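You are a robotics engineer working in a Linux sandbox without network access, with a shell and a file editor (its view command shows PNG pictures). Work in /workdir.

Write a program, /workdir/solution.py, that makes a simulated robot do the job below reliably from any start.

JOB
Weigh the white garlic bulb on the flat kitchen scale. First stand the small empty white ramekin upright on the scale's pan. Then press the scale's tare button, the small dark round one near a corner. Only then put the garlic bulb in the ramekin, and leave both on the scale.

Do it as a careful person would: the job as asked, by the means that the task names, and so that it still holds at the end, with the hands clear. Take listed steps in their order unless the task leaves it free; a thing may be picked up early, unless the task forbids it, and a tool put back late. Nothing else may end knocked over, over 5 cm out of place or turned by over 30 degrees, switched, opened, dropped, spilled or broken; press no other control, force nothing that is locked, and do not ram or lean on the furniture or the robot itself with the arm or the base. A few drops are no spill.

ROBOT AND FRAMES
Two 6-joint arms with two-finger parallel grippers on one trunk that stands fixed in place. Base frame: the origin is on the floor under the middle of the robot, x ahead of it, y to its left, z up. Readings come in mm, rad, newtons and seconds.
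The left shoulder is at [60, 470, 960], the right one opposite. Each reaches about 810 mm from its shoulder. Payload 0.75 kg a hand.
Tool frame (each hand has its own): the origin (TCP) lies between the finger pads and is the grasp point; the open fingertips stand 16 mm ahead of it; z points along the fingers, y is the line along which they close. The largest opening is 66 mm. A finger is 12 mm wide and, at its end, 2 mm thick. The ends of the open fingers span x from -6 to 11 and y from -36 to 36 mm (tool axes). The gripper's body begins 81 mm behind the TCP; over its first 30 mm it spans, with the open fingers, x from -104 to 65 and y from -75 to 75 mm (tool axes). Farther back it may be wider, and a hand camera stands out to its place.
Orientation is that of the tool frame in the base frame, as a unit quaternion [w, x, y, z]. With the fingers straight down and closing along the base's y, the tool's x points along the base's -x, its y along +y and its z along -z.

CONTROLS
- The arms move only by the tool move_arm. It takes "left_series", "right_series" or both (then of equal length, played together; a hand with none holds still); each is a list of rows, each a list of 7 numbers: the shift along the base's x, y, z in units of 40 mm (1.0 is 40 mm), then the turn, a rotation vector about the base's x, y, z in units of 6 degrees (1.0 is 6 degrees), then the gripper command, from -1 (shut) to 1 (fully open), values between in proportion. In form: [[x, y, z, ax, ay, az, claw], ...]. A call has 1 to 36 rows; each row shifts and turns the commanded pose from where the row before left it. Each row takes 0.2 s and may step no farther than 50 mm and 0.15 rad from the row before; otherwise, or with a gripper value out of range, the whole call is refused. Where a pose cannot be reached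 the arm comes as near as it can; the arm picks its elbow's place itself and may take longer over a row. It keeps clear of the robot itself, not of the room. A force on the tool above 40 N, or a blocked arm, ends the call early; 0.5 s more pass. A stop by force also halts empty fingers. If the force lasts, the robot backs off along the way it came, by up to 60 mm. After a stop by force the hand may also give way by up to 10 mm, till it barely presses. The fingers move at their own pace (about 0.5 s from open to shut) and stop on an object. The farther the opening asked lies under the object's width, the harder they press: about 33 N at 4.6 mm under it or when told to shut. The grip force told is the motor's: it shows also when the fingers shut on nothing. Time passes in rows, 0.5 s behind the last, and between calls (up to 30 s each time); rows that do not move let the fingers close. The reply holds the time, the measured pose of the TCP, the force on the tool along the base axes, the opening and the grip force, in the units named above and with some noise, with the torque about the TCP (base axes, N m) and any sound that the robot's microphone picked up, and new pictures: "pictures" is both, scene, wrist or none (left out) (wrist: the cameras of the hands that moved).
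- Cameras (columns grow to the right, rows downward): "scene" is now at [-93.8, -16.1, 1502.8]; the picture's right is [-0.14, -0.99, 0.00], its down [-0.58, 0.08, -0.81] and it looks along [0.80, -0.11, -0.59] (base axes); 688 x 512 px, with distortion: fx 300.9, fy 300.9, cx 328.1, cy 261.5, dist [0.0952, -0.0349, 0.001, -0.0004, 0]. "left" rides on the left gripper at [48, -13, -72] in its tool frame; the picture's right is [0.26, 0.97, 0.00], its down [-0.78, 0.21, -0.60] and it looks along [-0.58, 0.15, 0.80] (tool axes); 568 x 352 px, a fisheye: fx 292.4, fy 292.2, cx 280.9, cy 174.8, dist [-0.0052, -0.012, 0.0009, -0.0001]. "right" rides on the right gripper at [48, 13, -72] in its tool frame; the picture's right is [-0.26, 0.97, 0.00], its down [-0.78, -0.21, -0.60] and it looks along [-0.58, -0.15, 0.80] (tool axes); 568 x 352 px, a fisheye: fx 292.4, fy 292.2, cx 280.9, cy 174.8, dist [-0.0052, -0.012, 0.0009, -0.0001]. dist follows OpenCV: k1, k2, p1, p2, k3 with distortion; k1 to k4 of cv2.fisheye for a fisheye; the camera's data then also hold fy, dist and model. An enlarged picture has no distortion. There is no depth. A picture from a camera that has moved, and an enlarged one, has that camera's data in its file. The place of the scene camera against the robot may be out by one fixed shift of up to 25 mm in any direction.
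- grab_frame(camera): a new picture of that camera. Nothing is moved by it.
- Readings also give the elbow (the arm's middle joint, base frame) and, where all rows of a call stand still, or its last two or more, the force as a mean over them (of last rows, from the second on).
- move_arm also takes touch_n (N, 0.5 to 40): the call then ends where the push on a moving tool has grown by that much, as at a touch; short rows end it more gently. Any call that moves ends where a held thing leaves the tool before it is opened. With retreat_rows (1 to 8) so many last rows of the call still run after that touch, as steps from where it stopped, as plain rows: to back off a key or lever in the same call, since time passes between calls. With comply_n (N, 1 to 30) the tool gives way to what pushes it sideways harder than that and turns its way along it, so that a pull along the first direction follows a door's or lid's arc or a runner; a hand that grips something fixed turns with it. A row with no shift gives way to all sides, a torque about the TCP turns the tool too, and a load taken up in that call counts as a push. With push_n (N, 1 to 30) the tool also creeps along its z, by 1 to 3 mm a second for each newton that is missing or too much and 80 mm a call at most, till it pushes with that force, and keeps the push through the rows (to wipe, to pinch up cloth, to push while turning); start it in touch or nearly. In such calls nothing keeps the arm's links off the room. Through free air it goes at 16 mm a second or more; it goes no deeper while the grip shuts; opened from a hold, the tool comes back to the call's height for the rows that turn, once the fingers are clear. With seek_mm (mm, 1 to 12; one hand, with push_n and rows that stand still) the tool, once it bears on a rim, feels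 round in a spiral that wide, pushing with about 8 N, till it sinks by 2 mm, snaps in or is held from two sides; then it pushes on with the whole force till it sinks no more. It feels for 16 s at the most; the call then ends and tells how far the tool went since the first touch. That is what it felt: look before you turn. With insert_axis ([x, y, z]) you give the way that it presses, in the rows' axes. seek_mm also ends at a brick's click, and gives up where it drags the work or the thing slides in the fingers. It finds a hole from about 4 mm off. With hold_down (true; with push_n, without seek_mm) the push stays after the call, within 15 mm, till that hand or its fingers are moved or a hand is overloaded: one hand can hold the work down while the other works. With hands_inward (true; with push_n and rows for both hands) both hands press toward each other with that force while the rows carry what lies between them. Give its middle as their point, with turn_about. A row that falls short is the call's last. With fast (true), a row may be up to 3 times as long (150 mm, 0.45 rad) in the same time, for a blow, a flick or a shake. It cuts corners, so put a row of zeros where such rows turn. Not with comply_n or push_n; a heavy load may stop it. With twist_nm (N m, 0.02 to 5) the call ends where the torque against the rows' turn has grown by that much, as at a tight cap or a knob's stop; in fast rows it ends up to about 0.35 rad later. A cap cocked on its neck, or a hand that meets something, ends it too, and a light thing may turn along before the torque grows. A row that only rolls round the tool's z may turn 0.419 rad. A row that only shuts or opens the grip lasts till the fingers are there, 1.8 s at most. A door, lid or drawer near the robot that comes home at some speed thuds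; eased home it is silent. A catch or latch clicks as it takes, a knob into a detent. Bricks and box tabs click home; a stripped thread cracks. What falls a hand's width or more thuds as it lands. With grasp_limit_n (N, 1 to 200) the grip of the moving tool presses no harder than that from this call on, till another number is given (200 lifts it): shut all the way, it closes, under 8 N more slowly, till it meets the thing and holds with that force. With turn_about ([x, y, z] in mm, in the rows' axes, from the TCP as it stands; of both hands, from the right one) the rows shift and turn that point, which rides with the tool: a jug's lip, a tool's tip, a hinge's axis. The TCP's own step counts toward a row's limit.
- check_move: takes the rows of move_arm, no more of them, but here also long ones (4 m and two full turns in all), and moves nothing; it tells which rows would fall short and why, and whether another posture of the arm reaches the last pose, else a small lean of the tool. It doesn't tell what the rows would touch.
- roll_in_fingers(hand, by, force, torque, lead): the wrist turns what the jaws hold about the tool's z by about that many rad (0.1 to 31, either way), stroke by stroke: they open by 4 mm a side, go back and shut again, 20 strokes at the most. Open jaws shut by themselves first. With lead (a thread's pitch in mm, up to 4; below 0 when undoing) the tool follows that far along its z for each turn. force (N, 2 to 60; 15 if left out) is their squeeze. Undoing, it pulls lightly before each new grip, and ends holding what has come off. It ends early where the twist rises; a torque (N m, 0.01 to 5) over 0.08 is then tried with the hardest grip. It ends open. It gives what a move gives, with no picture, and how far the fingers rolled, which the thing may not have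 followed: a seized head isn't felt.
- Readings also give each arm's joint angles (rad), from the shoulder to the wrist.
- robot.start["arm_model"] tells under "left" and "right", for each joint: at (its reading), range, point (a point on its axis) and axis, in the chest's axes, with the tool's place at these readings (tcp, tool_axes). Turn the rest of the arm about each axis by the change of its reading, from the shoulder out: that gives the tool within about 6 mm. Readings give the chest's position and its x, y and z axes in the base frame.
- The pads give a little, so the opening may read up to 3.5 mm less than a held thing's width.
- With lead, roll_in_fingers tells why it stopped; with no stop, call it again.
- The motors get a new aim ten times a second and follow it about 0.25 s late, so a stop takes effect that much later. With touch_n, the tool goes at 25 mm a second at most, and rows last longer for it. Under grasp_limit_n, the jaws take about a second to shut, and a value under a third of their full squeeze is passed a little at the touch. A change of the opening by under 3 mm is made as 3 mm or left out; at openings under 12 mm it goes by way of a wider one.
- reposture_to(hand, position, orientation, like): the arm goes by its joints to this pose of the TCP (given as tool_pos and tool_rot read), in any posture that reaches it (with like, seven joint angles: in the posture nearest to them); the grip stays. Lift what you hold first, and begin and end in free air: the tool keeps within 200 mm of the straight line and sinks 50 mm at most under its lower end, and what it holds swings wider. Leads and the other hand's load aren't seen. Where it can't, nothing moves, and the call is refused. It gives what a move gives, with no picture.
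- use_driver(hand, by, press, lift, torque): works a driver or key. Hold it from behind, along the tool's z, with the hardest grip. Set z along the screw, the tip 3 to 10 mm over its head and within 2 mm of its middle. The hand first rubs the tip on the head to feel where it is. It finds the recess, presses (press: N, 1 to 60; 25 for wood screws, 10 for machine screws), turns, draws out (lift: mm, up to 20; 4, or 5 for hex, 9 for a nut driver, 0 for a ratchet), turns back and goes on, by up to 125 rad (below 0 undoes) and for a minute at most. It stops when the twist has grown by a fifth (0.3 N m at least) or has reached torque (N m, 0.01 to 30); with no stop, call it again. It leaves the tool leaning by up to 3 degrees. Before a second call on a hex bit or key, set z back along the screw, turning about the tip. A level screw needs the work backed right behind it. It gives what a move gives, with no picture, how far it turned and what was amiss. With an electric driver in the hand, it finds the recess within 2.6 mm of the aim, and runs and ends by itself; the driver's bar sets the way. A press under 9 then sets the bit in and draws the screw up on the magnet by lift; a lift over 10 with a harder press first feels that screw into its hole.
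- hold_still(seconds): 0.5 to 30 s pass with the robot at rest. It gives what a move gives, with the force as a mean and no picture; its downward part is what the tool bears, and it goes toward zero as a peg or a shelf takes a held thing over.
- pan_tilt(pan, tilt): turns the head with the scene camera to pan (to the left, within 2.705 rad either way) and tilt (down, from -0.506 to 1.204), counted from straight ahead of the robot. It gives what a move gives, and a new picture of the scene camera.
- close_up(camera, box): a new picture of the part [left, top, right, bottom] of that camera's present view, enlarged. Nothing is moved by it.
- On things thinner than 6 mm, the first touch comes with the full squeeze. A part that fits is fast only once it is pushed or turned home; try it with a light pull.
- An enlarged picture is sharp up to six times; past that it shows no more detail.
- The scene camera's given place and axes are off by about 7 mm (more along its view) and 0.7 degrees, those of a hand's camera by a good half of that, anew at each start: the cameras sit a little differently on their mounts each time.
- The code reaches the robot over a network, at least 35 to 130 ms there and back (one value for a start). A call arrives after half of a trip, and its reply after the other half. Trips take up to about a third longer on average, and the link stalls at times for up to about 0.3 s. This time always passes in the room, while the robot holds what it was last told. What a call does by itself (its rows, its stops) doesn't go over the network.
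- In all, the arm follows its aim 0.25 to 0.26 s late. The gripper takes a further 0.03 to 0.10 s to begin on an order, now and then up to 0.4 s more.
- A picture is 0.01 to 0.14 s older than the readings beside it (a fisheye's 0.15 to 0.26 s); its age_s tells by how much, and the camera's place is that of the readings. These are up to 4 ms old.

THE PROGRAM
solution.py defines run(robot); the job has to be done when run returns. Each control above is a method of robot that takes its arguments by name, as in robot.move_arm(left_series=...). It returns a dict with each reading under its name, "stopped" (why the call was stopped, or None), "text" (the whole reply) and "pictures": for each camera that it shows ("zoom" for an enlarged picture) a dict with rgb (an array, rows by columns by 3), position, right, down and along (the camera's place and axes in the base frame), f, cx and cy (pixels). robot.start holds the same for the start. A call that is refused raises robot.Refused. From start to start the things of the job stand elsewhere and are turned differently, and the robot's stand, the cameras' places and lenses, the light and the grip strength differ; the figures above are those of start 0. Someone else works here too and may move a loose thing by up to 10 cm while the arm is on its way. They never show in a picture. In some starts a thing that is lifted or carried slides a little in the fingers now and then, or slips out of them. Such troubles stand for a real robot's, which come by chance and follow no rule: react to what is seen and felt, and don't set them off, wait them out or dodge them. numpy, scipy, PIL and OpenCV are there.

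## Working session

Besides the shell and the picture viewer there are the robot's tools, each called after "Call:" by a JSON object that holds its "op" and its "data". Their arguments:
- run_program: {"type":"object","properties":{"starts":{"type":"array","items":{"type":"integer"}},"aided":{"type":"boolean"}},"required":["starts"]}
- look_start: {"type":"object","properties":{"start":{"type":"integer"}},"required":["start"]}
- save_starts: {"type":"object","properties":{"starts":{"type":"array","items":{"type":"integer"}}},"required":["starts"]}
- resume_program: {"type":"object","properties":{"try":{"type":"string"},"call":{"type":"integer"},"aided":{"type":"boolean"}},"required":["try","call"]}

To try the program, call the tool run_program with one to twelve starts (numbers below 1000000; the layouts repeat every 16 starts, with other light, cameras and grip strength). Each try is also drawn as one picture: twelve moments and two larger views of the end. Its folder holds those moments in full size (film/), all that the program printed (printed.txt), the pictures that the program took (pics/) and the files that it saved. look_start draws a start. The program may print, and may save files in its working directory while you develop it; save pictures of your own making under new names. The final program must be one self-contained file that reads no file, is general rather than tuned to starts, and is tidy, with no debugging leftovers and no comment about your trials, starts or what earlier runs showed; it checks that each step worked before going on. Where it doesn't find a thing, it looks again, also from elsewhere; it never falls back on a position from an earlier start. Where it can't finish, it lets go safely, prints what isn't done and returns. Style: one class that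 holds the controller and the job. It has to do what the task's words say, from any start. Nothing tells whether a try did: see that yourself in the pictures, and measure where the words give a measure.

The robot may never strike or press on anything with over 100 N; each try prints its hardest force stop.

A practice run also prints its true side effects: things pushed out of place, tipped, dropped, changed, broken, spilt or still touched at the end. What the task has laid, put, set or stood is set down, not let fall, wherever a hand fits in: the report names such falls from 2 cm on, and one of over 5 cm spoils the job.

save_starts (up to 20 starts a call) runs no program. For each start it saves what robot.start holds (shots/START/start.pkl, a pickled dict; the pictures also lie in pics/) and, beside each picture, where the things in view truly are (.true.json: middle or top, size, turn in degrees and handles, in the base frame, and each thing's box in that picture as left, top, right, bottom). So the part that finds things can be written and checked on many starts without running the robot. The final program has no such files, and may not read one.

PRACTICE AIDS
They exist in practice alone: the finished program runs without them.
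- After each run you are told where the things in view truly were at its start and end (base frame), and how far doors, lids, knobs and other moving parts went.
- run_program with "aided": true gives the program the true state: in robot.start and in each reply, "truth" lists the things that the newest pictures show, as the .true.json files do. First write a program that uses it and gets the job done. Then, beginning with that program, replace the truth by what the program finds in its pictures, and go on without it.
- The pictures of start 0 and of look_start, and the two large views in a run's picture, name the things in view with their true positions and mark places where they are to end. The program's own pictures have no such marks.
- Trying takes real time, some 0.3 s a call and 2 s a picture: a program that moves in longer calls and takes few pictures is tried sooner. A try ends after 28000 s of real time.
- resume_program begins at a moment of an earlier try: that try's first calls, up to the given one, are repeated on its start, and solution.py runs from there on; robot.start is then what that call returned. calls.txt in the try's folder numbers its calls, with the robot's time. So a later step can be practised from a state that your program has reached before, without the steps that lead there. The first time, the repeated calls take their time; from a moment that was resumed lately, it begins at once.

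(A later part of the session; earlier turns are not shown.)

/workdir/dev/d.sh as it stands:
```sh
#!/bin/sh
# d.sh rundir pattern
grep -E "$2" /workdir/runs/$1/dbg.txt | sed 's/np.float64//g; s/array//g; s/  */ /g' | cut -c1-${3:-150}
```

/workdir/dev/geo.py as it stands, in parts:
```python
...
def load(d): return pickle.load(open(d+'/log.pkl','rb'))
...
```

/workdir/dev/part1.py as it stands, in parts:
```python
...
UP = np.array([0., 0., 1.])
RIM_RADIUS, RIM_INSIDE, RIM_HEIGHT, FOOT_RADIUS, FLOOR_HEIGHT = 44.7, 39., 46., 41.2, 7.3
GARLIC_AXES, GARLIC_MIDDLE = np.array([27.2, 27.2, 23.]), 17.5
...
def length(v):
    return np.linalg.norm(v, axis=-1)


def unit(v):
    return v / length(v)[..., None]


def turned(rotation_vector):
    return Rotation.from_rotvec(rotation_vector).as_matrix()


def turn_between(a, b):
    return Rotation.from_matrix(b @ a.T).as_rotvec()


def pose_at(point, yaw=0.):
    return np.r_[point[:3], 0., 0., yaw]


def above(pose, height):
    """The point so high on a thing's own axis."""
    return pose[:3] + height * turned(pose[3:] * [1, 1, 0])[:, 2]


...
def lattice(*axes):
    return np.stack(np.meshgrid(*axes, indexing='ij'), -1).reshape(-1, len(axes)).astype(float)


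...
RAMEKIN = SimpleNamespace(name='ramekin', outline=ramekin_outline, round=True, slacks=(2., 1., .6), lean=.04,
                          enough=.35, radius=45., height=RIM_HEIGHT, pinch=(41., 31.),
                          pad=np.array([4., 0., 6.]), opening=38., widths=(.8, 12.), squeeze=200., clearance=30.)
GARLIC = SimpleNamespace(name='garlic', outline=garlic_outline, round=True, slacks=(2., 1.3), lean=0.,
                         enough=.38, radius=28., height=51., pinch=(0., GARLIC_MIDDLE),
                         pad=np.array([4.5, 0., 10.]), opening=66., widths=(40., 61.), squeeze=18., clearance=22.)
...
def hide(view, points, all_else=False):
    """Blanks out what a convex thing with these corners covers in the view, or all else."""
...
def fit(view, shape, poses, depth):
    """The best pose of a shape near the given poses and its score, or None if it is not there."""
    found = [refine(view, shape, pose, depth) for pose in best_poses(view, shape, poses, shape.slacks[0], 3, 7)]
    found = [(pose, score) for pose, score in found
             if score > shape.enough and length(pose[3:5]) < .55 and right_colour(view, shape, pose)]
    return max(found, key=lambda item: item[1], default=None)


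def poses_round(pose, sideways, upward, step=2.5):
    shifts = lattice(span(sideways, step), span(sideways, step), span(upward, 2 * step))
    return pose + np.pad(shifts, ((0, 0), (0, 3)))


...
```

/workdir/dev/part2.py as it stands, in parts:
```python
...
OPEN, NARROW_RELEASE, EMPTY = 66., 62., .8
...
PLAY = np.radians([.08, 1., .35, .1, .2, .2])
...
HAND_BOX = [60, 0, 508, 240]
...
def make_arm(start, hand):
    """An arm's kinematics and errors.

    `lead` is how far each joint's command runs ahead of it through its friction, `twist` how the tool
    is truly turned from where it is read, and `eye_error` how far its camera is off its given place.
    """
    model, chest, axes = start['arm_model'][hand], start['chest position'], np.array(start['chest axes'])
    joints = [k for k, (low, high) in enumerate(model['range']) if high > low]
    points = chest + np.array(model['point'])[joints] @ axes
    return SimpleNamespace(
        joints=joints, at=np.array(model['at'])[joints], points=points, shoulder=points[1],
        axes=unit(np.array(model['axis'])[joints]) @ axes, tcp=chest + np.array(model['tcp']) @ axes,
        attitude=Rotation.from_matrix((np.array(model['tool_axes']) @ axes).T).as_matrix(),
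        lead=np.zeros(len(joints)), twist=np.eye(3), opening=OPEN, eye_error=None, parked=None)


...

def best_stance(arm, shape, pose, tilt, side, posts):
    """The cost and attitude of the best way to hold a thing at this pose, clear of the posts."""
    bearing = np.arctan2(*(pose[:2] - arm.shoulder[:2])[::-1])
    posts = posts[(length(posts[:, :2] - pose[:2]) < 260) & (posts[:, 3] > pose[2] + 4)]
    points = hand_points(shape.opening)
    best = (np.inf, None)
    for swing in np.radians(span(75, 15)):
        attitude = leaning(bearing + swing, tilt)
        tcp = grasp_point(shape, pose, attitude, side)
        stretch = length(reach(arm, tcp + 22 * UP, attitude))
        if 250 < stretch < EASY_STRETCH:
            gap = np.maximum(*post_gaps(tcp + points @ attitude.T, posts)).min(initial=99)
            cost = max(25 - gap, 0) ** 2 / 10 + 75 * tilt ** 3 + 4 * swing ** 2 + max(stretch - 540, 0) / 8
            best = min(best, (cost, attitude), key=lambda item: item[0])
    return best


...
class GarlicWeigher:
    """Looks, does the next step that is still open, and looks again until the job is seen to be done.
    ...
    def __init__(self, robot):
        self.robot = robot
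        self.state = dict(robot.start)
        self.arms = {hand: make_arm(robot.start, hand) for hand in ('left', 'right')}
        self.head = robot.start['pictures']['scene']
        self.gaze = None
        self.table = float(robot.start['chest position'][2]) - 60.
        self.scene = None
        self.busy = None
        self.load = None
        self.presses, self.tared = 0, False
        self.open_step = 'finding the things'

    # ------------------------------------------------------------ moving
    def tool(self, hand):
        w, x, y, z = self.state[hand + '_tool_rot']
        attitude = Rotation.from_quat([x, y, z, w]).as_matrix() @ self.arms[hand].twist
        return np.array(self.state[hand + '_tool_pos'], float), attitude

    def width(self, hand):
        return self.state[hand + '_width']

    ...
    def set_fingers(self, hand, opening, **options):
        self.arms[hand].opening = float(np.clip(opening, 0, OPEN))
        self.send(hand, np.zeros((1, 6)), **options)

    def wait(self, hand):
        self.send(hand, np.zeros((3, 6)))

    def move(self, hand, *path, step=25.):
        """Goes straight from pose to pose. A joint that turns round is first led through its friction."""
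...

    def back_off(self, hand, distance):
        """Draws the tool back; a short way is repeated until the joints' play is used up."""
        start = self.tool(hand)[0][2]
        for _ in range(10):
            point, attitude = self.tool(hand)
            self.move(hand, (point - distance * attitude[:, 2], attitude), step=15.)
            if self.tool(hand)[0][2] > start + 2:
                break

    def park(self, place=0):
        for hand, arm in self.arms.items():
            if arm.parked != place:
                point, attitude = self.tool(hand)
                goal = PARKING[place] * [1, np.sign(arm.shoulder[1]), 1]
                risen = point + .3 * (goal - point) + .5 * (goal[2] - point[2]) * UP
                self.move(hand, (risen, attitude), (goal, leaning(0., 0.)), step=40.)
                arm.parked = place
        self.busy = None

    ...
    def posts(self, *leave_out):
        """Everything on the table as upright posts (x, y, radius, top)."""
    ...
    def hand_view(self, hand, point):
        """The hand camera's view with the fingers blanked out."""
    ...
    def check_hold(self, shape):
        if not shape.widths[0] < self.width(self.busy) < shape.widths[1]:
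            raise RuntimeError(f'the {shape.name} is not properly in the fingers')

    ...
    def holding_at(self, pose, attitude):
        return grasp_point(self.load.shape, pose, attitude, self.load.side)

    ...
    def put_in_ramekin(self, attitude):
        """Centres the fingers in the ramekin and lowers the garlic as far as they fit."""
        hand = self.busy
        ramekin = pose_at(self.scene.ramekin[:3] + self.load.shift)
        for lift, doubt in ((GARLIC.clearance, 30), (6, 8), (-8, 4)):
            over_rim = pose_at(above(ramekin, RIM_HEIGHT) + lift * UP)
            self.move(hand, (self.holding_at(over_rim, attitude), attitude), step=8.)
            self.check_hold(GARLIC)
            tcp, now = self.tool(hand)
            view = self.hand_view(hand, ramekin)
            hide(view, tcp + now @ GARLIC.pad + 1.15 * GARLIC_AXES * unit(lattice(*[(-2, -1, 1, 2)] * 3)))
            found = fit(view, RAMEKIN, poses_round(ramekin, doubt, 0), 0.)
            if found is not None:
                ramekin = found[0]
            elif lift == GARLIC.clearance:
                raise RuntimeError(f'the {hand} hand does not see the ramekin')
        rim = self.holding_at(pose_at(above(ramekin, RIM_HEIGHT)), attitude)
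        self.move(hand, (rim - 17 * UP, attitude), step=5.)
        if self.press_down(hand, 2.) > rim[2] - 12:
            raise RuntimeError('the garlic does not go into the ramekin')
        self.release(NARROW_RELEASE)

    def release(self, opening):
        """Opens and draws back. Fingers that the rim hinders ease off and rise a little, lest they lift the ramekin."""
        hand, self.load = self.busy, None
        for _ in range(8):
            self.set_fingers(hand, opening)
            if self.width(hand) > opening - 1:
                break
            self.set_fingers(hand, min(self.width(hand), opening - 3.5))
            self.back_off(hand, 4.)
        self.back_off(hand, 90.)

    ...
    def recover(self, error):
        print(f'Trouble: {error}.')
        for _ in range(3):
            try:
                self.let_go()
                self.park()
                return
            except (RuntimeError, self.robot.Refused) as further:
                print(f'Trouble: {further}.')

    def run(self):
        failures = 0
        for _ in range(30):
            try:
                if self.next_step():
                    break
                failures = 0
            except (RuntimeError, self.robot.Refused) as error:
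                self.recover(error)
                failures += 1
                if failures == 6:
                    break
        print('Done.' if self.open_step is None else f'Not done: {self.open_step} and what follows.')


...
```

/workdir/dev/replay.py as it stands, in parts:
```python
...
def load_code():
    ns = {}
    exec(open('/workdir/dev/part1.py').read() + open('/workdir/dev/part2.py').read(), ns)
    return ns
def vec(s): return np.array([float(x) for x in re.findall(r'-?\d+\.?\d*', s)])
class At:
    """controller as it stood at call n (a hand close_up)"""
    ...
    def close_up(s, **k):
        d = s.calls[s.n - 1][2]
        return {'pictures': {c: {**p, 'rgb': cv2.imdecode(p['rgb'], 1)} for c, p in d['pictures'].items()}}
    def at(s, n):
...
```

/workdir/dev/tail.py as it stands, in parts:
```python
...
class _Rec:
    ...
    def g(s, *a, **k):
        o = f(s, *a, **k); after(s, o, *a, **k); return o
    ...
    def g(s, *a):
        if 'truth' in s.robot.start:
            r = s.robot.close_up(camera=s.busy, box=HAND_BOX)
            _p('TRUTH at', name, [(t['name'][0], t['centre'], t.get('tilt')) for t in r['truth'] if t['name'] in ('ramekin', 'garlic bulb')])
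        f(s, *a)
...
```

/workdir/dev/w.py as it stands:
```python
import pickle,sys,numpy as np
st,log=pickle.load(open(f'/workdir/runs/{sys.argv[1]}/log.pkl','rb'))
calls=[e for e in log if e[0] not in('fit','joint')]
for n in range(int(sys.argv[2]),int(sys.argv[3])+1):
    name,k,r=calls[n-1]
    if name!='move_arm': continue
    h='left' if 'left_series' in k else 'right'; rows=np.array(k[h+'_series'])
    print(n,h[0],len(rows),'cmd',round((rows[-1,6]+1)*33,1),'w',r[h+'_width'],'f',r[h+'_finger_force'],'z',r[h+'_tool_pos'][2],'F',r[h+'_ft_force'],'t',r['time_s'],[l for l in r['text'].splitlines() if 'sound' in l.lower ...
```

View /workdir/dev/m2.png

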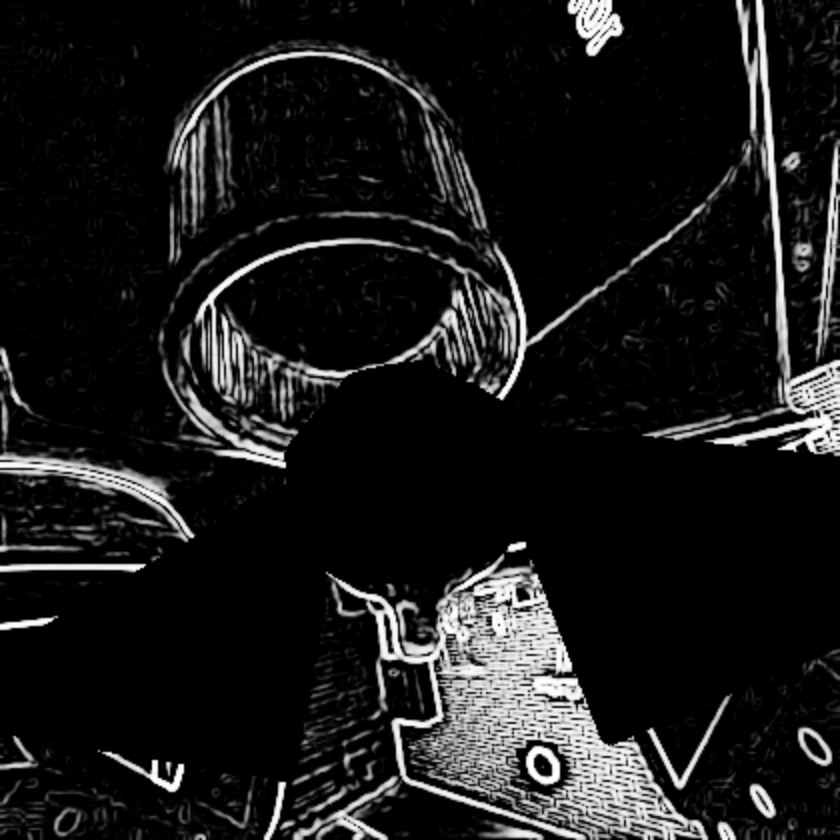

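```bash
cd /workdir; cat > dev/r57.py <<'E'
import sys, glob; sys.path.insert(0,'/workdir/dev')
from replay import *
from multiprocessing import Pool
ns=load_code(); globals().update(ns)
def job(d):
    run=d.split('/')[-1]; A=At(ns,run); out=[]; mode=None; ram=None; k=0
    for ln in A.txt:
        p=ln.split()
        if not p[0].isdigit(): continue
        if p[1]=='SURVEY': head=vec(ln[ln.index('['):])[3:6]
        if p[1]=='PLAN': mode=p[2]; ram=None
        if p[1]=='PICKED' and mode=='garlic': ram=pose_at(head+vec(ln[ln.index('['):])[:3]); k=0
        if p[1:4]==['fit','ramekin','hand'] and ram is not None:
            n=int(p[0]); g,hand=A.at(n); tcp,now=g.tool(hand); view=g.hand_view(hand,ram)
            hide(view, tcp + now @ GARLIC.pad + 1.15 * GARLIC_AXES * unit(lattice(*[(-2, -1, 1, 2)] * 3)))
            a=fit(view,RAMEKIN,poses_round(ram,30,0),0.); b=fit(view,RAMEKIN,poses_round(ram,30,15),3.)
            f=lambda o:'none' if o is None else f'{o[0][:3]-ram[:3]} l{np.degrees(length(o[0][3:5])):.0f} {o[1]:.2f}'
            if k==0: out.append(f'{run[2:3]}_{run[-2:]} {hand[0]} t{np.degrees(np.arccos(-now[2,2])):.0f}')
            out[-1]+=f' | {f(b)}/{a and round(float(a[1]),2)}'; k+=1
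        if p[1]=='LETGO' and run[-2:]=='56': break
    return out
with Pool(4) as P:
    for o in P.map(job,sorted(glob.glob('/workdir/runs/01[234]_start*'))):
        for l in o[:2]: print(re.sub(r' +',' ',l).replace('[ ','['))
E
nproc; python3 dev/r57.py
```

```text
2
2_35 l t15 | none/None | none/None | none/None
2_36 r t35 | none/None | none/None | none/None
2_40 r t40 | none/None | none/None | none/None
2_41 l t15 | none/None | none/None | none/None
2_42 l t15 | none/None | none/None | none/None
2_43 l t15 | none/None
2_43 l t15 | none/None
3_41 l t15 | [3.3 1.1 -18.2] l1 0.57/0.56 | [2.8 1.2 -11.2] l2 0.58/0.58 | [1.7 1.3 -8.4] l1 0.58/0.57
3_42 l t15 | [10.5 2.5 -12.1] l2 0.54/0.52 | [9.1 2.7 -9.3] l1 0.51/0.48 | none/0.5
3_43 l t15 | [3. -1.3 -18.8] l1 0.54/0.44 | [4.2 0.2 -20.3] l1 0.52/0.49 | none/0.61
3_44 r t35 | [-3.1 0.8 2.9] l1 0.69/0.65 | [-3.5 2.5 -1.3] l1 0.65/0.66 | [-3.7 2.4 -1.4] l1 0.65/0.63
3_45 l t15 | [-0.3 -2. -8.8] l3 0.65/0.58 | [0.3 -2. -6.3] l3 0.61/0.57 | none/0.63
3_46 l t15 | [2. -1.3 -7.2] l1 0.62/0.54 | [0.7 -0.6 -7.1] l1 0.59/0.52 | none/0.61
3_47 l t15 | [1.2 -2. -8.2] l8 0.65/0.48 | [-4.5 0.9 -5.5] l3 0.67/0.63 | [-4.7 0.4 -6.5] l3 0.65/0.66
4_48 l t15 | [-4.6 -7. -8.2] l6 0.68/0.54 | [-9.3 -4.4 -12. ] l3 0.62/0.59 | [-8.3 -4.7 -6.5] l5 0.58/0.62
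4_49 l t15 | [3.6 -7.3 -8.4] l7 0.60/0.42 | [3.2 -6.2 -7.5] l7 0.59/0.47 | [-1.5 -2.4 -8.9] l1 0.68/0.62
4_50 l t15 | [-3.2 -1.2 -4.2] l1 0.52/0.48 | [-2.5 0. -3.2] l1 0.56/0.53 | none/None
4_51 l t15 | [-2.9 1. -3.1] l1 0.53/0.51 | [-3.1 1.3 -2.7] l1 0.49/0.46 | none/None
4_52 r t38 | [-13.2 -0.2 -4.5] l0 0.69/0.59 | [-13.4 1.9 -8.1] l1 0.58/0.56 | [-14.2 1.2 -5.6] l0 0.63/0.51
4_53 r t34 | [-2.7 -2.7 3.2] l1 0.49/0.43 | [-2.4 -2.7 0.3] l1 0.49/0.48 | [-1.1 -2.1 0.8] l1 0.55/0.54
4_54 l t15 | [-5.9 0.3 -7. ] l5 0.46/0.45 | [-4.2 0. -5. ] l5 0.40/0.43 | [-2. 0.4 -5.7] l5 0.45/0.47
4_55 r t35 | [-1.3 3.8 0.9] l1 0.59/0.57 | [-1.9 4.8 -1.7] l1 0.53/0.53 | [-2. 6.1 -3.5] l2 0.56/0.49
4_56 r t40 | [5.4 -7.7 8.5] l0 0.58/0.35
```

```bash
cd /workdir; cat > dev/r58.py <<'E'
import sys, glob; sys.path.insert(0,'/workdir/dev')
from replay import *
from multiprocessing import Pool
ns=load_code(); globals().update(ns)
def job(d):
    run=d.split('/')[-1]; A=At(ns,run); out=[]; mode=None; ram=None; k=0
    for ln in A.txt:
        p=ln.split()
        if not p[0].isdigit(): continue
        if p[1]=='SURVEY': head=vec(ln[ln.index('['):])[3:6]
        if p[1]=='PLAN': mode=p[2]; ram=None
        if p[1]=='PICKED' and mode=='garlic': ram=pose_at(head+vec(ln[ln.index('['):])[:3]); k=0
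        if p[1:4]==['fit','ramekin','hand'] and ram is not None and k==0:
            n=int(p[0]); g,hand=A.at(n); tcp,now=g.tool(hand); view=g.hand_view(hand,ram)
            hide(view, tcp + now @ GARLIC.pad + 1.15 * GARLIC_AXES * unit(lattice(*[(-2, -1, 1, 2)] * 3)))
            b=fit(view,RAMEKIN,poses_round(pose_at(ram[:3]+5*UP),30,10),0.)
            f=lambda o:'none' if o is None else f'{o[0][:3]-ram[:3]} l{np.degrees(length(o[0][3:5])):.0f} {o[1]:.2f}'
            out.append(f'{run[2:3]}_{run[-2:]} {hand[0]} t{np.degrees(np.arccos(-now[2,2])):.0f} {f(b)}'); k=1
        if p[1:3]==['PRESSED','2.0']:
            rimz=ram[2]+46+GARLIC_MIDDLE-(now@GARLIC.pad)[2]; depth=rimz-float(p[4])
        if p[1]=='TRUTH' and k==1 and 'depth' in dir():
            gz=vec(ln[ln.index("('g'"):]); out[-1]+=f' depth {depth:.0f} true {990-gz[2]:.0f} => dz {990-gz[2]-depth:.0f} tilt {gz[3]}'; k=2
        if p[1]=='LETGO' and run[-2:]=='56': break
    return out
with Pool(2) as P:
    for o in P.map(job,sorted(glob.glob('/workdir/runs/01[34]_start*'))):
        for l in o[:2]: print(re.sub(r' +',' ',l).replace('[ ','['))
E
python3 dev/r58.py
```

```text
3_41 l t15 [0.6 1.9 -0. ] l3 0.55 depth 26 true 28 => dz 2 tilt 14.0
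3_42 l t15 [7.8 2.3 0. ] l2 0.51 depth 27 true 25 => dz -2 tilt 20.0
3_43 l t15 [0.4 1.3 5. ] l2 0.48 depth 26 true 25 => dz -1 tilt 5.0
3_44 r t35 [-3. 3.4 0. ] l1 0.65 depth 20 true 17 => dz -3 tilt 27.0
3_45 l t15 [-1.5 -0.8 5. ] l3 0.64 depth 26 true 28 => dz 2 tilt 15.0
3_46 l t15 [1.4 -1.5 -5. ] l2 0.58 depth 24 true 26 => dz 2 tilt 10.0
3_47 l t15 [-5.3 2. 5. ] l3 0.50 depth 25 true 26 => dz 1 tilt 10.0
4_48 l t15 [-10.4 -3.5 -5. ] l3 0.62 depth 23 true 20 => dz -3 tilt 9.0
4_49 l t15 [3.1 -4.5 -5. ] l5 0.51 depth 25 true 21 => dz -4 tilt 0.0
4_50 l t15 [3.2 -5.3 -5. ] l9 0.54 depth 21 true 22 => dz 1 tilt 10.0
4_51 l t15 [-2.9 1.5 -0. ] l1 0.51 depth 21 true 25 => dz 4 tilt 2.0
4_52 r t38 [-13.2 0.3 -5. ] l1 0.69 depth 23 true 19 => dz -4 tilt 30.0
4_53 r t34 [-1.2 -3.3 5. ] l2 0.50 depth 21 true 19 => dz -2 tilt 26.0
4_54 l t15 [-5.1 2.1 5. ] l2 0.51 depth 23 true 23 => dz -0 tilt 9.0
4_55 r t35 [-1.6 4.5 0. ] l1 0.57 depth 23 true 20 => dz -3 tilt 25.0
4_56 r t40 [5.2 -8.1 10. ] l1 0.56
```

```bash
cd /workdir; awk '$1>=20 && $1<=30' runs/014_start56/dbg.txt | sed 's/np.float64//g; s/array//g; s/  */ /g' | cut -c1-130; ls runs/014_start56/film; echo; dev/d.sh 014_start49 'SURVEY|PRESSED|PICKED|TRUTH|OPENED' 150;  dev/d.sh 014_start55 'SURVEY|PRESSED|PICKED|TRUTH|OPENED|LETGO' 150
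```

```text
20 mv r d [ 12.6 7.7 -16.7] err [0.7 0.3 0.1] F [-13.1, -6.7, 1.2] w 38.2 z 937.1
21 fingers 0.0 7.9
22 PICKED [-12.8 -3. 13.7] 7.9 27.7
23 mv r d [ 0. 0. 30.] err [ 0.5 -0.5 -10. ] F [-1.5, -0.6, -11.2] w 7.9 z 957.7
24 mv r d [-0.5 0.5 10. ] err [0.6 0.5 0. ] F [0.4, -1.1, -11.0] w 7.9 z 967.7
25 mv r d [-79.5 160.2 20.3] err [-0.9 -1.4 1.5] F [-14.2, -20.2, -6.9] w 4.3 z 989.5
26 mv r d [ 0.9 1.4 -25.5] err [ 2.6 0.4 11.2] F [3.2, 4.2, 9.1] w 4.3 z 975.2
27 push [475.8 30.5 974.4] [-0.6, -0.9, 7.4] 4.3
27 PRESSED 4.0 z 974.4 moved [ 0.2 -0.3 -0.8] F [-0.6, -0.9, 7.4] t 31.3
28 TRUTH at release [('r', [450.0, 70.0, 941.0], 0), ('g', [516.0, -259.0, 926.0], 0)]
29 fingers 38.0 38.5
30 mv r d [-46.2 -35.9 68.4] err [0.6 3.3 0.6] F [13.0, 17.8, 2.3] w 38.5 z 1038.3
00_0s.png
01_20s.png
02_38s.png
03_62s.png
04_85s.png
05_104s.png
06_128s.png
07_150s.png
08_181s.png
09_225s.png
10_265s.png
11_304s.png

9 SURVEY t 5.2 [372.9 130.6 902.3] [345.6 -85.8 902.3] [0. 0.] [ 397.8 -191.6 902.3] False 1582
23 PICKED [ -2.3 -11.5 -8.3] 6.8 33.3
28 PRESSED 4.0 z 949.5 moved [ 1.7 -0.8 -10. ] F [3.3, -2.1, 16.6] t 35.2
29 TRUTH at release [('r', [348.0, 122.0, 941.0], 1), ('g', [395.0, -203.0, 926.0], 0)]
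38 SURVEY t 41.5 [373.2 130.6 902.2] [348.2 130.6 920.2] [0. 0.] [ 397.9 -191.6 902.2] False 1591
50 PRESSED 5.0 z 937.0 moved [ 0.2 0.2 -5. ] F [0.5, -1.6, 11.2] t 56.6
58 SURVEY t 61.2 [373.4 130.6 901.9] [349.3 131.3 919.9] [0. 0.] [ 398.2 -191.7 901.9] False 1594
72 PICKED [ -5.4 -10.9 -6.3] 56.8 15.8
77 PRESSED 4.0 z 922.2 moved [ 0.8 1.4 -11.2] F [4.2, 5.2, 15.1] t 84.8
78 TRUTH at release [('r', [344.0, 120.0, 941.0], 0), ('g', [319.0, -29.0, 926.0], 0)]
87 SURVEY t 91.6 [373.4 130.6 902. ] [348.4 130.2 920. ] [0. 0.] [322.1 -18.6 902. ] False 1593
100 PICKED [-5.6 -8.2 -3.9] 54.0 15.5
111 PRESSED 2.0 z 965.4 moved [ 0.8 -0.1 -8.2] F [0.8, -3.7, 8.4] t 118.9
112 TRUTH at release [('r', [344.0, 120.0, 941.0], 0), ('g', [344.0, 120.0, 969.0], 0)]
114 OPENED 54.8 z 965.4 [('r', [345.0, 120.0, 941.0], 0), ('g', [344.0, 120.0, 968.0], 0)]
120 OPENED 54.8 z 968.7 [('r', [340.0, 127.0, 944.0], 1), ('g', [340.0, 126.0, 972.0], 1)]
124 OPENED 54.8 z 971.9 [('r', [338.0, 128.0, 947.0], 1), ('g', [339.0, 127.0, 975.0], 1)]
129 OPENED 54.8 z 976.5 [('r', [335.0, 133.0, 952.0], 2), ('g', [336.0, 131.0, 979.0], 2)]
135 OPENED 54.8 z 982.4 [('r', [331.0, 139.0, 958.0], 3), ('g', [332.0, 137.0, 985.0], 3)]
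140 OPENED 54.8 z 986.9 [('r', [327.0, 142.0, 962.0], 4), ('g', [328.0, 140.0, 990.0], 3)]
144 OPENED 61.6 z 990.6 [('r', [329.0, 142.0, 941.0], 0), ('g', [326.0, 142.0, 952.0], 0)]
154 SURVEY t 172.9 [373.3 130.5 902.1] [333.8 155.3 920.1] [ 6.4 -4.4] [329.6 152.6 927.3] True 1597
8 SURVEY t 4.8 [418.3 72.4 903.4] [ 483.5 -106.8 903.4] [0. 0.] [ 379.8 -156.2 903.4] False 1605
22 PICKED [ 0.7 -4.3 -4.6] 6.1 32.1
25 LETGO RuntimeError: the right arm was stopped: stopped in row 5 (right hand): the held thing left the tool; the commanded pose is now the measured 
27 TRUTH at release [('r', [499.0, -82.0, 923.0], 0), ('g', [383.0, -160.0, 926.0], 0)]
35 SURVEY t 37.5 [418.2 72.4 903.5] [497.9 -78.4 903.5] [0. 0.] [ 379.7 -156.3 903.5] False 1630
43 LETGO RuntimeError: the ramekin has moved
45 TRUTH at release [('r', [471.0, -133.0, 923.0], 0), ('g', [383.0, -160.0, 926.0], 0)]
53 SURVEY t 59.3 [418.2 72.4 903.5] [ 470.1 -128.6 903.5] [0. 0.] [ 379.7 -156.2 903.5] False 1623
66 PICKED [ 0. -3.4 -6.5] 5.3 32.0
72 PRESSED 4.0 z 955.8 moved [-0.1 -0.3 -4. ] F [9.9, 18.1, 6.7] t 87.0
73 TRUTH at release [('r', [394.0, 67.0, 943.0], 3), ('g', [383.0, -160.0, 926.0], 0)]
81 SURVEY t 94.6 [418.3 72.4 903.4] [391.6 69.4 921.4] [0. 0.] [ 379.7 -156.4 903.4] False 1624
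94 PRESSED 5.0 z 934.8 moved [ 2. -2.6 -1.7] F [7.4, -5.0, 13.6] t 110.0
101 SURVEY t 115.0 [418.1 72.3 903.7] [391.2 69.1 921.7] [0. 0.] [ 379.5 -156.2 903.7] False 1612
114 PICKED [ 3.9 -8.5 -5.8] 54.2 15.5
125 PRESSED 2.0 z 967.1 moved [ 0.6 1.1 -4.6] F [1.0, 0.5, 6.2] t 145.0
126 TRUTH at release [('r', [393.0, 66.0, 941.0], 0), ('g', [390.0, 62.0, 970.0], 25)]
128 OPENED 60.0 z 969.9 [('r', [393.0, 66.0, 941.0], 0), ('g', [395.0, 74.0, 952.0], 1)]
135 OPENED 62.1 z 974.8 [('r', [393.0, 65.0, 941.0], 0), ('g', [395.0, 73.0, 952.0], 0)]
145 SURVEY t 158.4 [418.2 72.4 903.5] [390.6 68.3 921.5] [0. 0.] [392. 74.4 928.8] True 1644
```

```bash
cd /workdir; awk '$1>=109 && $1<=146' runs/014_start49/dbg.txt | grep -v -E 'OPENED|TRUTH' | sed 's/np.float64//g; s/array//g; s/  */ /g' | cut -c1-110; python3 dev/w.py 014_start49 110 118
```

```text
109 mv l d [ 1.3 1.3 -9.3] err [0.2 0.2 0.4] F [1.2, -2.9, 6.5] w 54.0 z 973.6
110 push [342.7 120.5 965.7] [1.2, -3.1, 7.9] 54.0
111 push [342.6 120.5 965.4] [0.8, -3.7, 8.4] 54.0
111 PRESSED 2.0 z 965.4 moved [ 0.8 -0.1 -8.2] F [0.8, -3.7, 8.4] t 118.9
114 fingers 62.0 54.8
115 fingers 54.8 54.8
116 mv l d [-0.7 0.8 3.9] err [-0.8 1.2 -3.9] F [7.3, -8.6, -5.7] w 54.8 z 965.4
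117 mv l d [-0.6 0.8 3.9] err [-0.5 0.2 -3. ] F [10.2, -12.5, -4.4] w 54.8 z 966.3
118 mv l d [-0.6 0.8 3.9] err [-1.3 1.6 -2.6] F [8.1, -9.1, -6.5] w 54.8 z 967.6
120 fingers 62.0 54.8
121 fingers 54.8 54.8
122 mv l d [-0.6 0.7 3.9] err [-0.9 -0. -1.8] F [8.4, -11.2, -4.8] w 54.8 z 971.0
124 fingers 62.0 54.8
125 fingers 54.8 54.8
126 mv l d [-0.6 0.7 3.9] err [-1.1 1.5 -4.4] F [3.3, -4.1, -8.1] w 54.8 z 971.5
127 mv l d [-0.6 0.7 3.9] err [-0.2 0.2 0.3] F [9.1, -10.7, -4.8] w 54.8 z 975.7
129 fingers 62.0 54.8
130 fingers 54.8 54.8
131 mv l d [-0.6 0.7 3.9] err [-0.3 0.2 -3.6] F [6.2, -9.3, -6.1] w 54.8 z 976.9
132 mv l d [-0.6 0.7 3.9] err [-1.6 2.5 -3.9] F [0.1, -1.7, -11.5] w 54.8 z 976.9
133 mv l d [-0.5 0.6 3.9] err [-0.7 0.8 -0.3] F [3.2, -4.2, -9.5] w 54.8 z 980.5
135 fingers 62.0 54.8
136 fingers 54.8 54.8
137 mv l d [-0.5 0.6 3.9] err [-0.8 0.3 -2.3] F [7.4, -9.6, -5.3] w 54.8 z 984.2
138 mv l d [-0.5 0.6 3.9] err [-1.3 2. -2.5] F [7.5, -8.5, -6.2] w 54.8 z 985.6
140 fingers 62.0 54.8
141 fingers 54.8 53.6
142 mv l d [-0.5 0.6 3.9] err [ 0.2 -0.4 -0.6] F [6.4, -9.1, -3.7] w 53.6 z 990.3
144 fingers 62.0 61.6
145 mv l d [-11.3 14. 88.2] err [ 1.3 -2.8 1.8] F [0.3, -1.2, -8.0] w 61.6 z 1080.6
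146 mv l d [ 15.6 297.3 69.4] err [ 0.1 -0.1 3.4] F [-10.8, 0.4, -12.3] w 61.6 z 1153.4
110 l 6 cmd 0.0 w 54.0 f 15.7 z 965.7 F [1.2, -3.1, 7.9] t 117.2 []
111 l 6 cmd 0.0 w 54.0 f 15.8 z 965.4 F [0.8, -3.7, 8.4] t 118.9 []
113 l 1 cmd 62.0 w 54.8 f 0.0 z 965.4 F [-0.2, -2.3, 8.6] t 124.5 []
115 l 1 cmd 54.8 w 54.8 f 0.0 z 965.4 F [-0.4, -1.9, 8.8] t 125.4 []
116 l 1 cmd 54.8 w 54.8 f 0.0 z 965.4 F [7.3, -8.6, -5.7] t 126.1 []
117 l 1 cmd 54.8 w 54.8 f 0.0 z 966.3 F [10.2, -12.5, -4.4] t 126.9 []
118 l 1 cmd 54.8 w 54.8 f 0.1 z 967.6 F [8.1, -9.1, -6.5] t 127.7 []
```

```bash
cd /workdir; python3 - <<'E'
q=open('dev/part2.py').read()
old=q[q.index("    def back_off("):q.index("    def park(")]
new='''    def back_off(self, hand, distance):
        """Draws the tool back; a short way is repeated until the joints' play is used up."""
        point, attitude = self.tool(hand)
        for _ in range(10):
            self.move(hand, (point - distance * attitude[:, 2], attitude), step=15.)
            if self.tool(hand)[0][2] > point[2] + 2:
                break

'''
q=q.replace(old,new)
q=q.replace("self.set_fingers(hand, min(self.width(hand), opening - 3.5))","self.set_fingers(hand, self.width(hand) - 4)")
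old=q[q.index("        for lift, doubt in (("):q.index("        rim = self.holding_at(pose_at(above(ramekin, RIM_HEIGHT)), attitude)")]
new='''        for lift, sideways, upward in ((GARLIC.clearance, 30, 15), (6, 8, 0), (-8, 4, 0)):
            over_rim = pose_at(above(ramekin, RIM_HEIGHT) + lift * UP)
            self.move(hand, (self.holding_at(over_rim, attitude), attitude), step=8.)
            self.check_hold(GARLIC)
            tcp, now = self.tool(hand)
            view = self.hand_view(hand, ramekin)
            hide(view, tcp + now @ GARLIC.pad + 1.15 * GARLIC_AXES * unit(lattice(*[(-2, -1, 1, 2)] * 3)))
            found = fit(view, RAMEKIN, poses_round(ramekin, sideways, 0), 0.)
            if upward and (found is None or found[1] < .42):
                found = fit(view, RAMEKIN, poses_round(ramekin, sideways, upward), 0.)
                if found is None:
                    raise RuntimeError(f'the {hand} hand does not see the ramekin')
            if found is not None:
                ramekin = found[0]
'''
q=q.replace(old,new)
q=q.replace('''def best_stance(arm, shape, pose, tilt, side, posts):
    """The cost and attitude of the best way to hold a thing at this pose, clear of the posts."""''','''def best_stance(arm, shape, pose, tilt, side, posts):
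    """The cost and attitude of the best way to hold a thing at this pose, clear of the posts."""''')
q=q.replace('''            best = min(best, (cost, attitude), key=lambda item: item[0])
''','''            cost += 6 * sum(length(turn_between(attitude, failed)) < .2 for failed in arm.failed_attitudes)
            best = min(best, (cost, attitude), key=lambda item: item[0])
''')
q=q.replace("opening=OPEN, eye_error=None, parked=None)","opening=OPEN, eye_error=None, parked=None,\n        failed_attitudes=[])")
q=q.replace('''        print(f'Trouble: {error}.')
        for _ in range(3):''','''        print(f'Trouble: {error}.')
        if self.busy and self.failures:
            self.arms[self.busy].failed_attitudes.append(self.tool(self.busy)[1])
        self.failures += 1
        for _ in range(3):''')
q=q.replace('''        failures = 0
        for _ in range(30):''','''        for _ in range(30):''')
q=q.replace('''                failures = 0
            except''','''                self.failures = 0
            except''')
q=q.replace('''                failures += 1
                if failures == 6:''','''                if self.failures == 8:''')
q=q.replace("        self.presses, self.tared = 0, False\n        self.open_step = 'finding","        self.presses, self.tared = 0, False\n        self.failures = 0\n        self.open_step = 'finding")
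open('dev/part2.py','w').write(q)
E
cat > dev/res.py <<'E'

# ---- resume harness
import re as _re
def _vec(s): return np.array([float(x) for x in _re.findall(r'-?\d+\.?\d*', s)])
def restore(robot):
    import glob
    for d in sorted(glob.glob('/workdir/runs/0[1-9][0-9]_start*'))[::-1]:
        try: st, L = pickle.load(open(d + '/log.pkl', 'rb'))
        except Exception: continue
        if 'arm_model' not in st or st['time_s'] > 0: continue
        calls = [e for e in L if e[0] not in ('fit', 'joint')]
        for n, c in enumerate(calls, 1):
            if c[0] == 'move_arm' and abs(c[2]['time_s'] - robot.start['time_s']) < 3 and all(length(np.array(c[2][h + '_tool_pos']) - robot.start[h + '_tool_pos']) < .5 for h in ('left', 'right')): break
        else: continue
        break
    else: raise SystemExit('no match')
    r = _Rec(robot); r.start = dict(st); g = GarlicWeigher(r); g.state.update(robot.start)
    for ln in open(d + '/dbg.txt'):
        p = ln.split()
        if p[0].isdigit() and int(p[0]) <= n:
            if p[1] == 'CAL' and 'None' not in ln: g.arms[p[2]].eye_error = _vec(ln[ln.index('['):])
            if p[1] == 'TWIST': g.arms[p[2]].twist = turned(np.radians(_vec(ln[ln.index('['):])))
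    for e in L:
        if e[0] == 'joint' and e[1]['n'] <= n: g.arms[e[1]['hand']].lead = e[1]['l1']
    g.busy = 'left' if 'left_series' in calls[n - 1][1] else 'right'
    return g
def truth(g):
    r = g.robot.close_up(camera=g.busy, box=HAND_BOX)
    return [(t['name'][0], t['centre'], t.get('tilt')) for t in r['truth'] if t['name'] in ('ramekin', 'garlic bulb')]
E
cat > dev/act_release.py <<'E'
def run(robot):
    g = restore(robot); g.arms[g.busy].lead[1:3] = PLAY[1:3]; g.arms[g.busy].opening = 0
    g.release(NARROW_RELEASE)
    for ln in open('dbg.txt'):
        if 'OPENED' in ln or 'TRUTH' in ln: print(ln.strip().replace('.0',''))
E
cat dev/part1.py dev/part2.py dev/tail.py dev/res.py dev/act_release.py > solution.py; python3 -m py_compile solution.py; grep -n "failures" dev/part2.py
```

```text
202:        self.failures = 0
655:        if self.busy and self.failures:
657:        self.failures += 1
671:                self.failures = 0
674:                if self.failures == 8:
```

Call:
{"op": "resume_program", "data": {"try": "014_start49", "call": 111, "aided": true}}

```text
start 49: the program ran to its end; ended at 130 s after 9 calls; force stops 0; side effects: none; picture: runs/015_start49/film.png
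truly, at the start (base frame, mm): ramekin middle [341.0, -94.0, 923.0], turned -138.0 degrees; kitchen scale pan top [352.0, 120.0, 918.0], turned 90.0 degrees; kitchen scale tare button middle [456.0, 175.0, 919.0], slid to -0.0 (shut 0.0, open 2.0); garlic bulb middle [395.0, -203.0, 926.0], turned -164.0 degrees; kitchen scale middle [370.0, 120.0, 909.0], turned 90.0 degrees; tomato middle [330.0, -300.0, 925.0], turned 90.0 degrees; flour bowl middle [615.0, 46.0, 940.0], turned 90.0 degrees; serving spoon middle [619.0, 1.0, 955.0], turned 93.0 degrees; basil sprig middle [673.0, -144.0, 986.0], turned 88.0 degrees; basil sprig middle [677.0, -194.0, 995.0], turned 89.0 degrees
truly, at the end (base frame, mm): ramekin middle [342.0, 125.0, 941.0], turned -141.0 degrees; kitchen scale pan top [352.0, 120.0, 918.0], turned 90.0 degrees; kitchen scale tare button middle [456.0, 175.0, 919.0], slid to -0.0 (shut 0.0, open 2.0); garlic bulb middle [342.0, 122.0, 952.0], turned -134.0 degrees; kitchen scale middle [370.0, 120.0, 909.0], turned 90.0 degrees; tomato middle [330.0, -300.0, 925.0], turned 90.0 degrees; flour bowl middle [615.0, 46.0, 940.0], turned 90.0 degrees; serving spoon middle [619.0, 1.0, 955.0], turned 93.0 degrees; dough ball middle [567.0, 381.0, 917.0]; dough ball middle [475.0, 479.0, 922.0]; dough ball middle [362.0, 551.0, 919.0]; basil sprig middle [673.0, -144.0, 986.0], turned 88.0 degrees; basil sprig middle [677.0, -194.0, 995.0], turned 89.0 degrees; baking tray middle [513.0, 518.0, 913.0], turned 139.0 degrees
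truly, parts that move: kitchen scale tare button slides from 0 (shut) to 2 (open) mm: -0 at the start, -0 to 2 on the way, -0 at the end
1 TRUTH at release [('r', [344, 120, 941], 0), ('g', [344, 120, 969], 0)]
3 OPENED 54.8 z 965.5 [('r', [345, 120, 941], 0), ('g', [344, 120, 968], 0)]
8 OPENED 62 z 971.4 [('r', [342, 125, 941], 0), ('g', [341, 121, 952], 2)]
```

```bash
cd /workdir; cat > dev/drop.py <<'E'

# ---- deliberate drop, development only
_dropped = []
_cp = carrying_path
_carry = GarlicWeigher.carry
def _carry2(s, goal, attitude):
    global carrying_path
    if s.load.shape is not GARLIC or _dropped: return _carry(s, goal, attitude)
    entering = goal[2] - s.load.shift[2] > s.table + 10
    rng = np.random.default_rng()
    if not entering and rng.random() < .6: return _carry(s, goal, attitude)
    share = rng.uniform(.45, .95) if entering else rng.uniform(.2, .9); _dropped.append(share)
    path = []
    def cut(*a):
        path.extend(_cp(*a)); return path[:max(2, int(len(path) * share))]
    carrying_path = cut
    _carry(s, goal, attitude); carrying_path = _cp
    k = max(2, int(len(path) * share)); s.arms[s.busy].opening = 66.
    s.move(s.busy, *path[k - 1:k + 2]); s.wait(s.busy); s.set_fingers(s.busy, 0)
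    raise RuntimeError(f'test drop at {share:.2f} entering {entering}')
GarlicWeigher.carry = _carry2
E
cat dev/part1.py dev/part2.py dev/tail.py dev/drop.py > solution.py; python3 -m py_compile solution.py
```

```text
(no output)
```

Call:
{"op": "run_program", "data": {"starts": [56,57,58,59,60,61], "aided": true}}

```text
start 56: the program ran to its end; ended at 136 s after 132 calls; force stops 0; side effects: none; picture: runs/016_start56/film.png
truly, at the start (base frame, mm): ramekin middle [522.0, -90.0, 923.0], turned 89.0 degrees; kitchen scale pan top [452.0, 70.0, 918.0], turned 90.0 degrees; kitchen scale tare button middle [556.0, 125.0, 919.0], slid to -0.0 (shut 0.0, open 2.0); garlic bulb middle [516.0, -259.0, 926.0], turned 151.0 degrees; tomato middle [430.0, -350.0, 925.0], turned 90.0 degrees; kitchen scale middle [470.0, 70.0, 909.0], turned 90.0 degrees
truly, at the end (base frame, mm): ramekin middle [443.0, 60.0, 941.0], turned 99.0 degrees; kitchen scale pan top [452.0, 70.0, 918.0], turned 90.0 degrees; kitchen scale tare button middle [556.0, 125.0, 919.0], slid to -0.0 (shut 0.0, open 2.0); garlic bulb middle [448.0, 61.0, 952.0], turned -170.0 degrees; tomato middle [430.0, -350.0, 925.0], turned 90.0 degrees; dough ball middle [462.0, 501.0, 919.0]; dough ball middle [575.0, 429.0, 922.0]; dough ball middle [556.0, 603.0, 918.0]; baking tray middle [613.0, 468.0, 913.0], turned 139.0 degrees; dough ball middle [669.0, 521.0, 918.0]; dough ball middle [667.0, 331.0, 917.0]
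truly, parts that move: kitchen scale tare button slides from 0 (shut) to 2 (open) mm: -0 at the start, -0 to 2 on the way, -0 at the end
Trouble: test drop at 0.67 entering True.
Done.

start 57: the program ran to its end; ended at 392 s after 463 calls; force stops 0; side effects: none; picture: runs/016_start57/film.png
truly, at the start (base frame, mm): ramekin middle [394.0, -181.0, 923.0], turned -7.0 degrees; kitchen scale pan top [452.0, 120.0, 918.0], turned 90.0 degrees; kitchen scale tare button middle [556.0, 175.0, 919.0], slid to -0.0 (shut 0.0, open 2.0); garlic bulb middle [576.0, -170.0, 926.0], turned -171.0 degrees; kitchen scale middle [470.0, 120.0, 909.0], turned 90.0 degrees; tomato middle [430.0, -300.0, 925.0], turned 90.0 degrees
truly, at the end (base frame, mm): ramekin middle [441.0, 125.0, 941.0], turned 34.0 degrees; kitchen scale pan top [452.0, 120.0, 918.0], turned 90.0 degrees; kitchen scale tare button middle [556.0, 175.0, 919.0], slid to -0.0 (shut 0.0, open 2.0); garlic bulb middle [405.0, 14.0, 918.0], turned 140.0 degrees; tomato middle [430.0, -300.0, 925.0], turned 90.0 degrees; dough ball middle [462.0, 551.0, 919.0]; dough ball middle [575.0, 479.0, 922.0]; baking tray middle [613.0, 518.0, 913.0], turned 139.0 degrees; dough ball middle [556.0, 653.0, 918.0]; dough ball middle [667.0, 381.0, 917.0]; dough ball middle [669.0, 571.0, 918.0]; kitchen scale middle [470.0, 120.0, 909.0], turned 90.0 degrees
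truly, parts that move: kitchen scale tare button slides from 0 (shut) to 2 (open) mm: -0 at the start, -0 to 2 on the way, -0 at the end
Trouble: the left hand does not see the ramekin.
Trouble: test drop at 0.77 entering True.
Trouble: the garlic is not properly in the fingers.
Trouble: the garlic is nowhere to be seen.
Trouble: the garlic is nowhere to be seen.
Trouble: the garlic is nowhere to be seen.
Trouble: the garlic is nowhere to be seen.
Trouble: the garlic is nowhere to be seen.
Trouble: the garlic is nowhere to be seen.
Not done: putting the garlic in the ramekin and what follows.

start 58: the program ran to its end; ended at 140 s after 131 calls; force stops 0; side effects: none; picture: runs/016_start58/film.png
truly, at the start (base frame, mm): ramekin middle [438.0, -69.0, 923.0], turned 60.0 degrees; kitchen scale pan top [452.0, 120.0, 918.0], turned 90.0 degrees; kitchen scale tare button middle [556.0, 175.0, 919.0], slid to -0.0 (shut 0.0, open 2.0); garlic bulb middle [505.0, -196.0, 926.0], turned -178.0 degrees; kitchen scale middle [470.0, 120.0, 909.0], turned 90.0 degrees; tomato middle [430.0, -300.0, 925.0], turned 90.0 degrees
truly, at the end (base frame, mm): ramekin middle [436.0, 125.0, 941.0], turned 47.0 degrees; kitchen scale pan top [452.0, 120.0, 918.0], turned 90.0 degrees; kitchen scale tare button middle [556.0, 175.0, 919.0], slid to -0.0 (shut 0.0, open 2.0); garlic bulb middle [436.0, 123.0, 952.0], turned -143.0 degrees; dough ball middle [462.0, 551.0, 919.0]; tomato middle [430.0, -300.0, 925.0], turned 90.0 degrees; dough ball middle [575.0, 479.0, 922.0]; baking tray middle [613.0, 518.0, 913.0], turned 139.0 degrees; dough ball middle [556.0, 653.0, 918.0]; dough ball middle [667.0, 381.0, 917.0]; kitchen scale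 middle [470.0, 120.0, 909.0], turned 90.0 degrees; dough ball middle [669.0, 571.0, 918.0]
truly, parts that move: kitchen scale tare button slides from 0 (shut) to 2 (open) mm: -0 at the start, -0 to 2 on the way, -0 at the end
Trouble: test drop at 0.84 entering False.
Trouble: the right arm was stopped: stopped in row 2 (right hand): the held thing left the tool; the commanded pose is now the measured one.
Done.

start 59: the program ran to its end; ended at 281 s after 280 calls; force stops 0; side effects: none; picture: runs/016_start59/film.png
truly, at the start (base frame, mm): ramekin middle [413.0, -44.0, 923.0], turned -161.0 degrees; kitchen scale pan top [452.0, 120.0, 918.0], turned 90.0 degrees; kitchen scale tare button middle [556.0, 175.0, 919.0], slid to -0.0 (shut 0.0, open 2.0); garlic bulb middle [413.0, -165.0, 926.0], turned -149.0 degrees; kitchen scale middle [470.0, 120.0, 909.0], turned 90.0 degrees; tomato middle [430.0, -300.0, 925.0], turned 90.0 degrees; dough ball middle [575.0, 479.0, 922.0]
truly, at the end (base frame, mm): ramekin middle [442.0, 126.0, 941.0], turned -127.0 degrees; kitchen scale pan top [452.0, 120.0, 918.0], turned 90.0 degrees; kitchen scale tare button middle [556.0, 175.0, 919.0], slid to -0.0 (shut 0.0, open 2.0); garlic bulb middle [439.0, 124.0, 952.0], turned -100.0 degrees; dough ball middle [462.0, 551.0, 919.0]; tomato middle [430.0, -300.0, 925.0], turned 90.0 degrees; dough ball middle [575.0, 479.0, 922.0]; baking tray middle [613.0, 518.0, 913.0], turned 139.0 degrees; dough ball middle [556.0, 653.0, 918.0]; dough ball middle [667.0, 381.0, 917.0]; dough ball middle [669.0, 571.0, 918.0]; kitchen scale middle [470.0, 120.0, 909.0], turned 90.0 degrees
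truly, parts that move: kitchen scale tare button slides from 0 (shut) to 2 (open) mm: -0 at the start, -0 to 2 on the way, -0 at the end
Trouble: the left hand does not see the tare button.
Trouble: no hand can bring the ramekin to its place.
Trouble: the left hand does not see the tare button.
Trouble: test drop at 0.49 entering False.
Done.

start 60: the program ran to its end; ended at 316 s after 411 calls; force stops 0; side effects: none; picture: runs/016_start60/film.png
truly, at the start (base frame, mm): ramekin middle [506.0, -90.0, 923.0], turned 163.0 degrees; kitchen scale pan top [452.0, 70.0, 918.0], turned 90.0 degrees; kitchen scale tare button middle [556.0, 125.0, 919.0], slid to -0.0 (shut 0.0, open 2.0); garlic bulb middle [409.0, -198.0, 926.0], turned 126.0 degrees; kitchen scale middle [470.0, 70.0, 909.0], turned 90.0 degrees; tomato middle [430.0, -350.0, 925.0], turned 90.0 degrees
truly, at the end (base frame, mm): ramekin middle [446.0, 78.0, 941.0], turned -164.0 degrees; kitchen scale pan top [452.0, 70.0, 918.0], turned 90.0 degrees; kitchen scale tare button middle [556.0, 125.0, 919.0], slid to -0.0 (shut 0.0, open 2.0); garlic bulb middle [421.0, -40.0, 931.0], turned -168.0 degrees; tomato middle [430.0, -350.0, 925.0], turned 90.0 degrees; dough ball middle [462.0, 501.0, 919.0]; dough ball middle [575.0, 429.0, 922.0]; dough ball middle [556.0, 603.0, 918.0]; baking tray middle [613.0, 468.0, 913.0], turned 139.0 degrees; dough ball middle [669.0, 521.0, 918.0]; dough ball middle [667.0, 331.0, 917.0]
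truly, parts that move: kitchen scale tare button slides from 0 (shut) to 2 (open) mm: -0 at the start, -0 to 2 on the way, -0 at the end
Trouble: test drop at 0.73 entering True.
Trouble: the garlic is nowhere to be seen.
Trouble: the garlic is nowhere to be seen.
Trouble: the garlic is nowhere to be seen.
Trouble: the garlic is nowhere to be seen.
Trouble: the garlic is nowhere to be seen.
Trouble: the garlic is nowhere to be seen.
Trouble: the garlic is nowhere to be seen.
Not done: putting the garlic in the ramekin and what follows.

start 61: the program ran to its end; ended at 227 s after 203 calls; force stops 0; side effects: none; picture: runs/016_start61/film.png
truly, at the start (base frame, mm): ramekin middle [402.0, -39.0, 923.0], turned -102.0 degrees; kitchen scale pan top [452.0, 120.0, 918.0], turned 90.0 degrees; kitchen scale tare button middle [556.0, 175.0, 919.0], slid to -0.0 (shut 0.0, open 2.0); garlic bulb middle [445.0, -210.0, 926.0], turned -158.0 degrees; kitchen scale middle [470.0, 120.0, 909.0], turned 90.0 degrees; tomato middle [430.0, -300.0, 925.0], turned 90.0 degrees
truly, at the end (base frame, mm): ramekin middle [442.0, 122.0, 941.0], turned -42.0 degrees; kitchen scale pan top [452.0, 120.0, 918.0], turned 90.0 degrees; kitchen scale tare button middle [556.0, 175.0, 919.0], slid to -0.0 (shut 0.0, open 2.0); garlic bulb middle [448.0, 114.0, 942.0], turned 142.0 degrees; dough ball middle [462.0, 551.0, 919.0]; tomato middle [430.0, -300.0, 925.0], turned 90.0 degrees; dough ball middle [575.0, 479.0, 922.0]; baking tray middle [613.0, 518.0, 913.0], turned 139.0 degrees; dough ball middle [556.0, 653.0, 918.0]; dough ball middle [667.0, 381.0, 917.0]; dough ball middle [669.0, 571.0, 918.0]; kitchen scale middle [470.0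, 120.0, 909.0], turned 90.0 degrees
truly, parts that move: kitchen scale tare button slides from 0 (shut) to 2 (open) mm: -0 at the start, -0 to 2 on the way, -0 at the end
Trouble: the ramekin has moved.
Trouble: test drop at 0.78 entering True.
Done.
```

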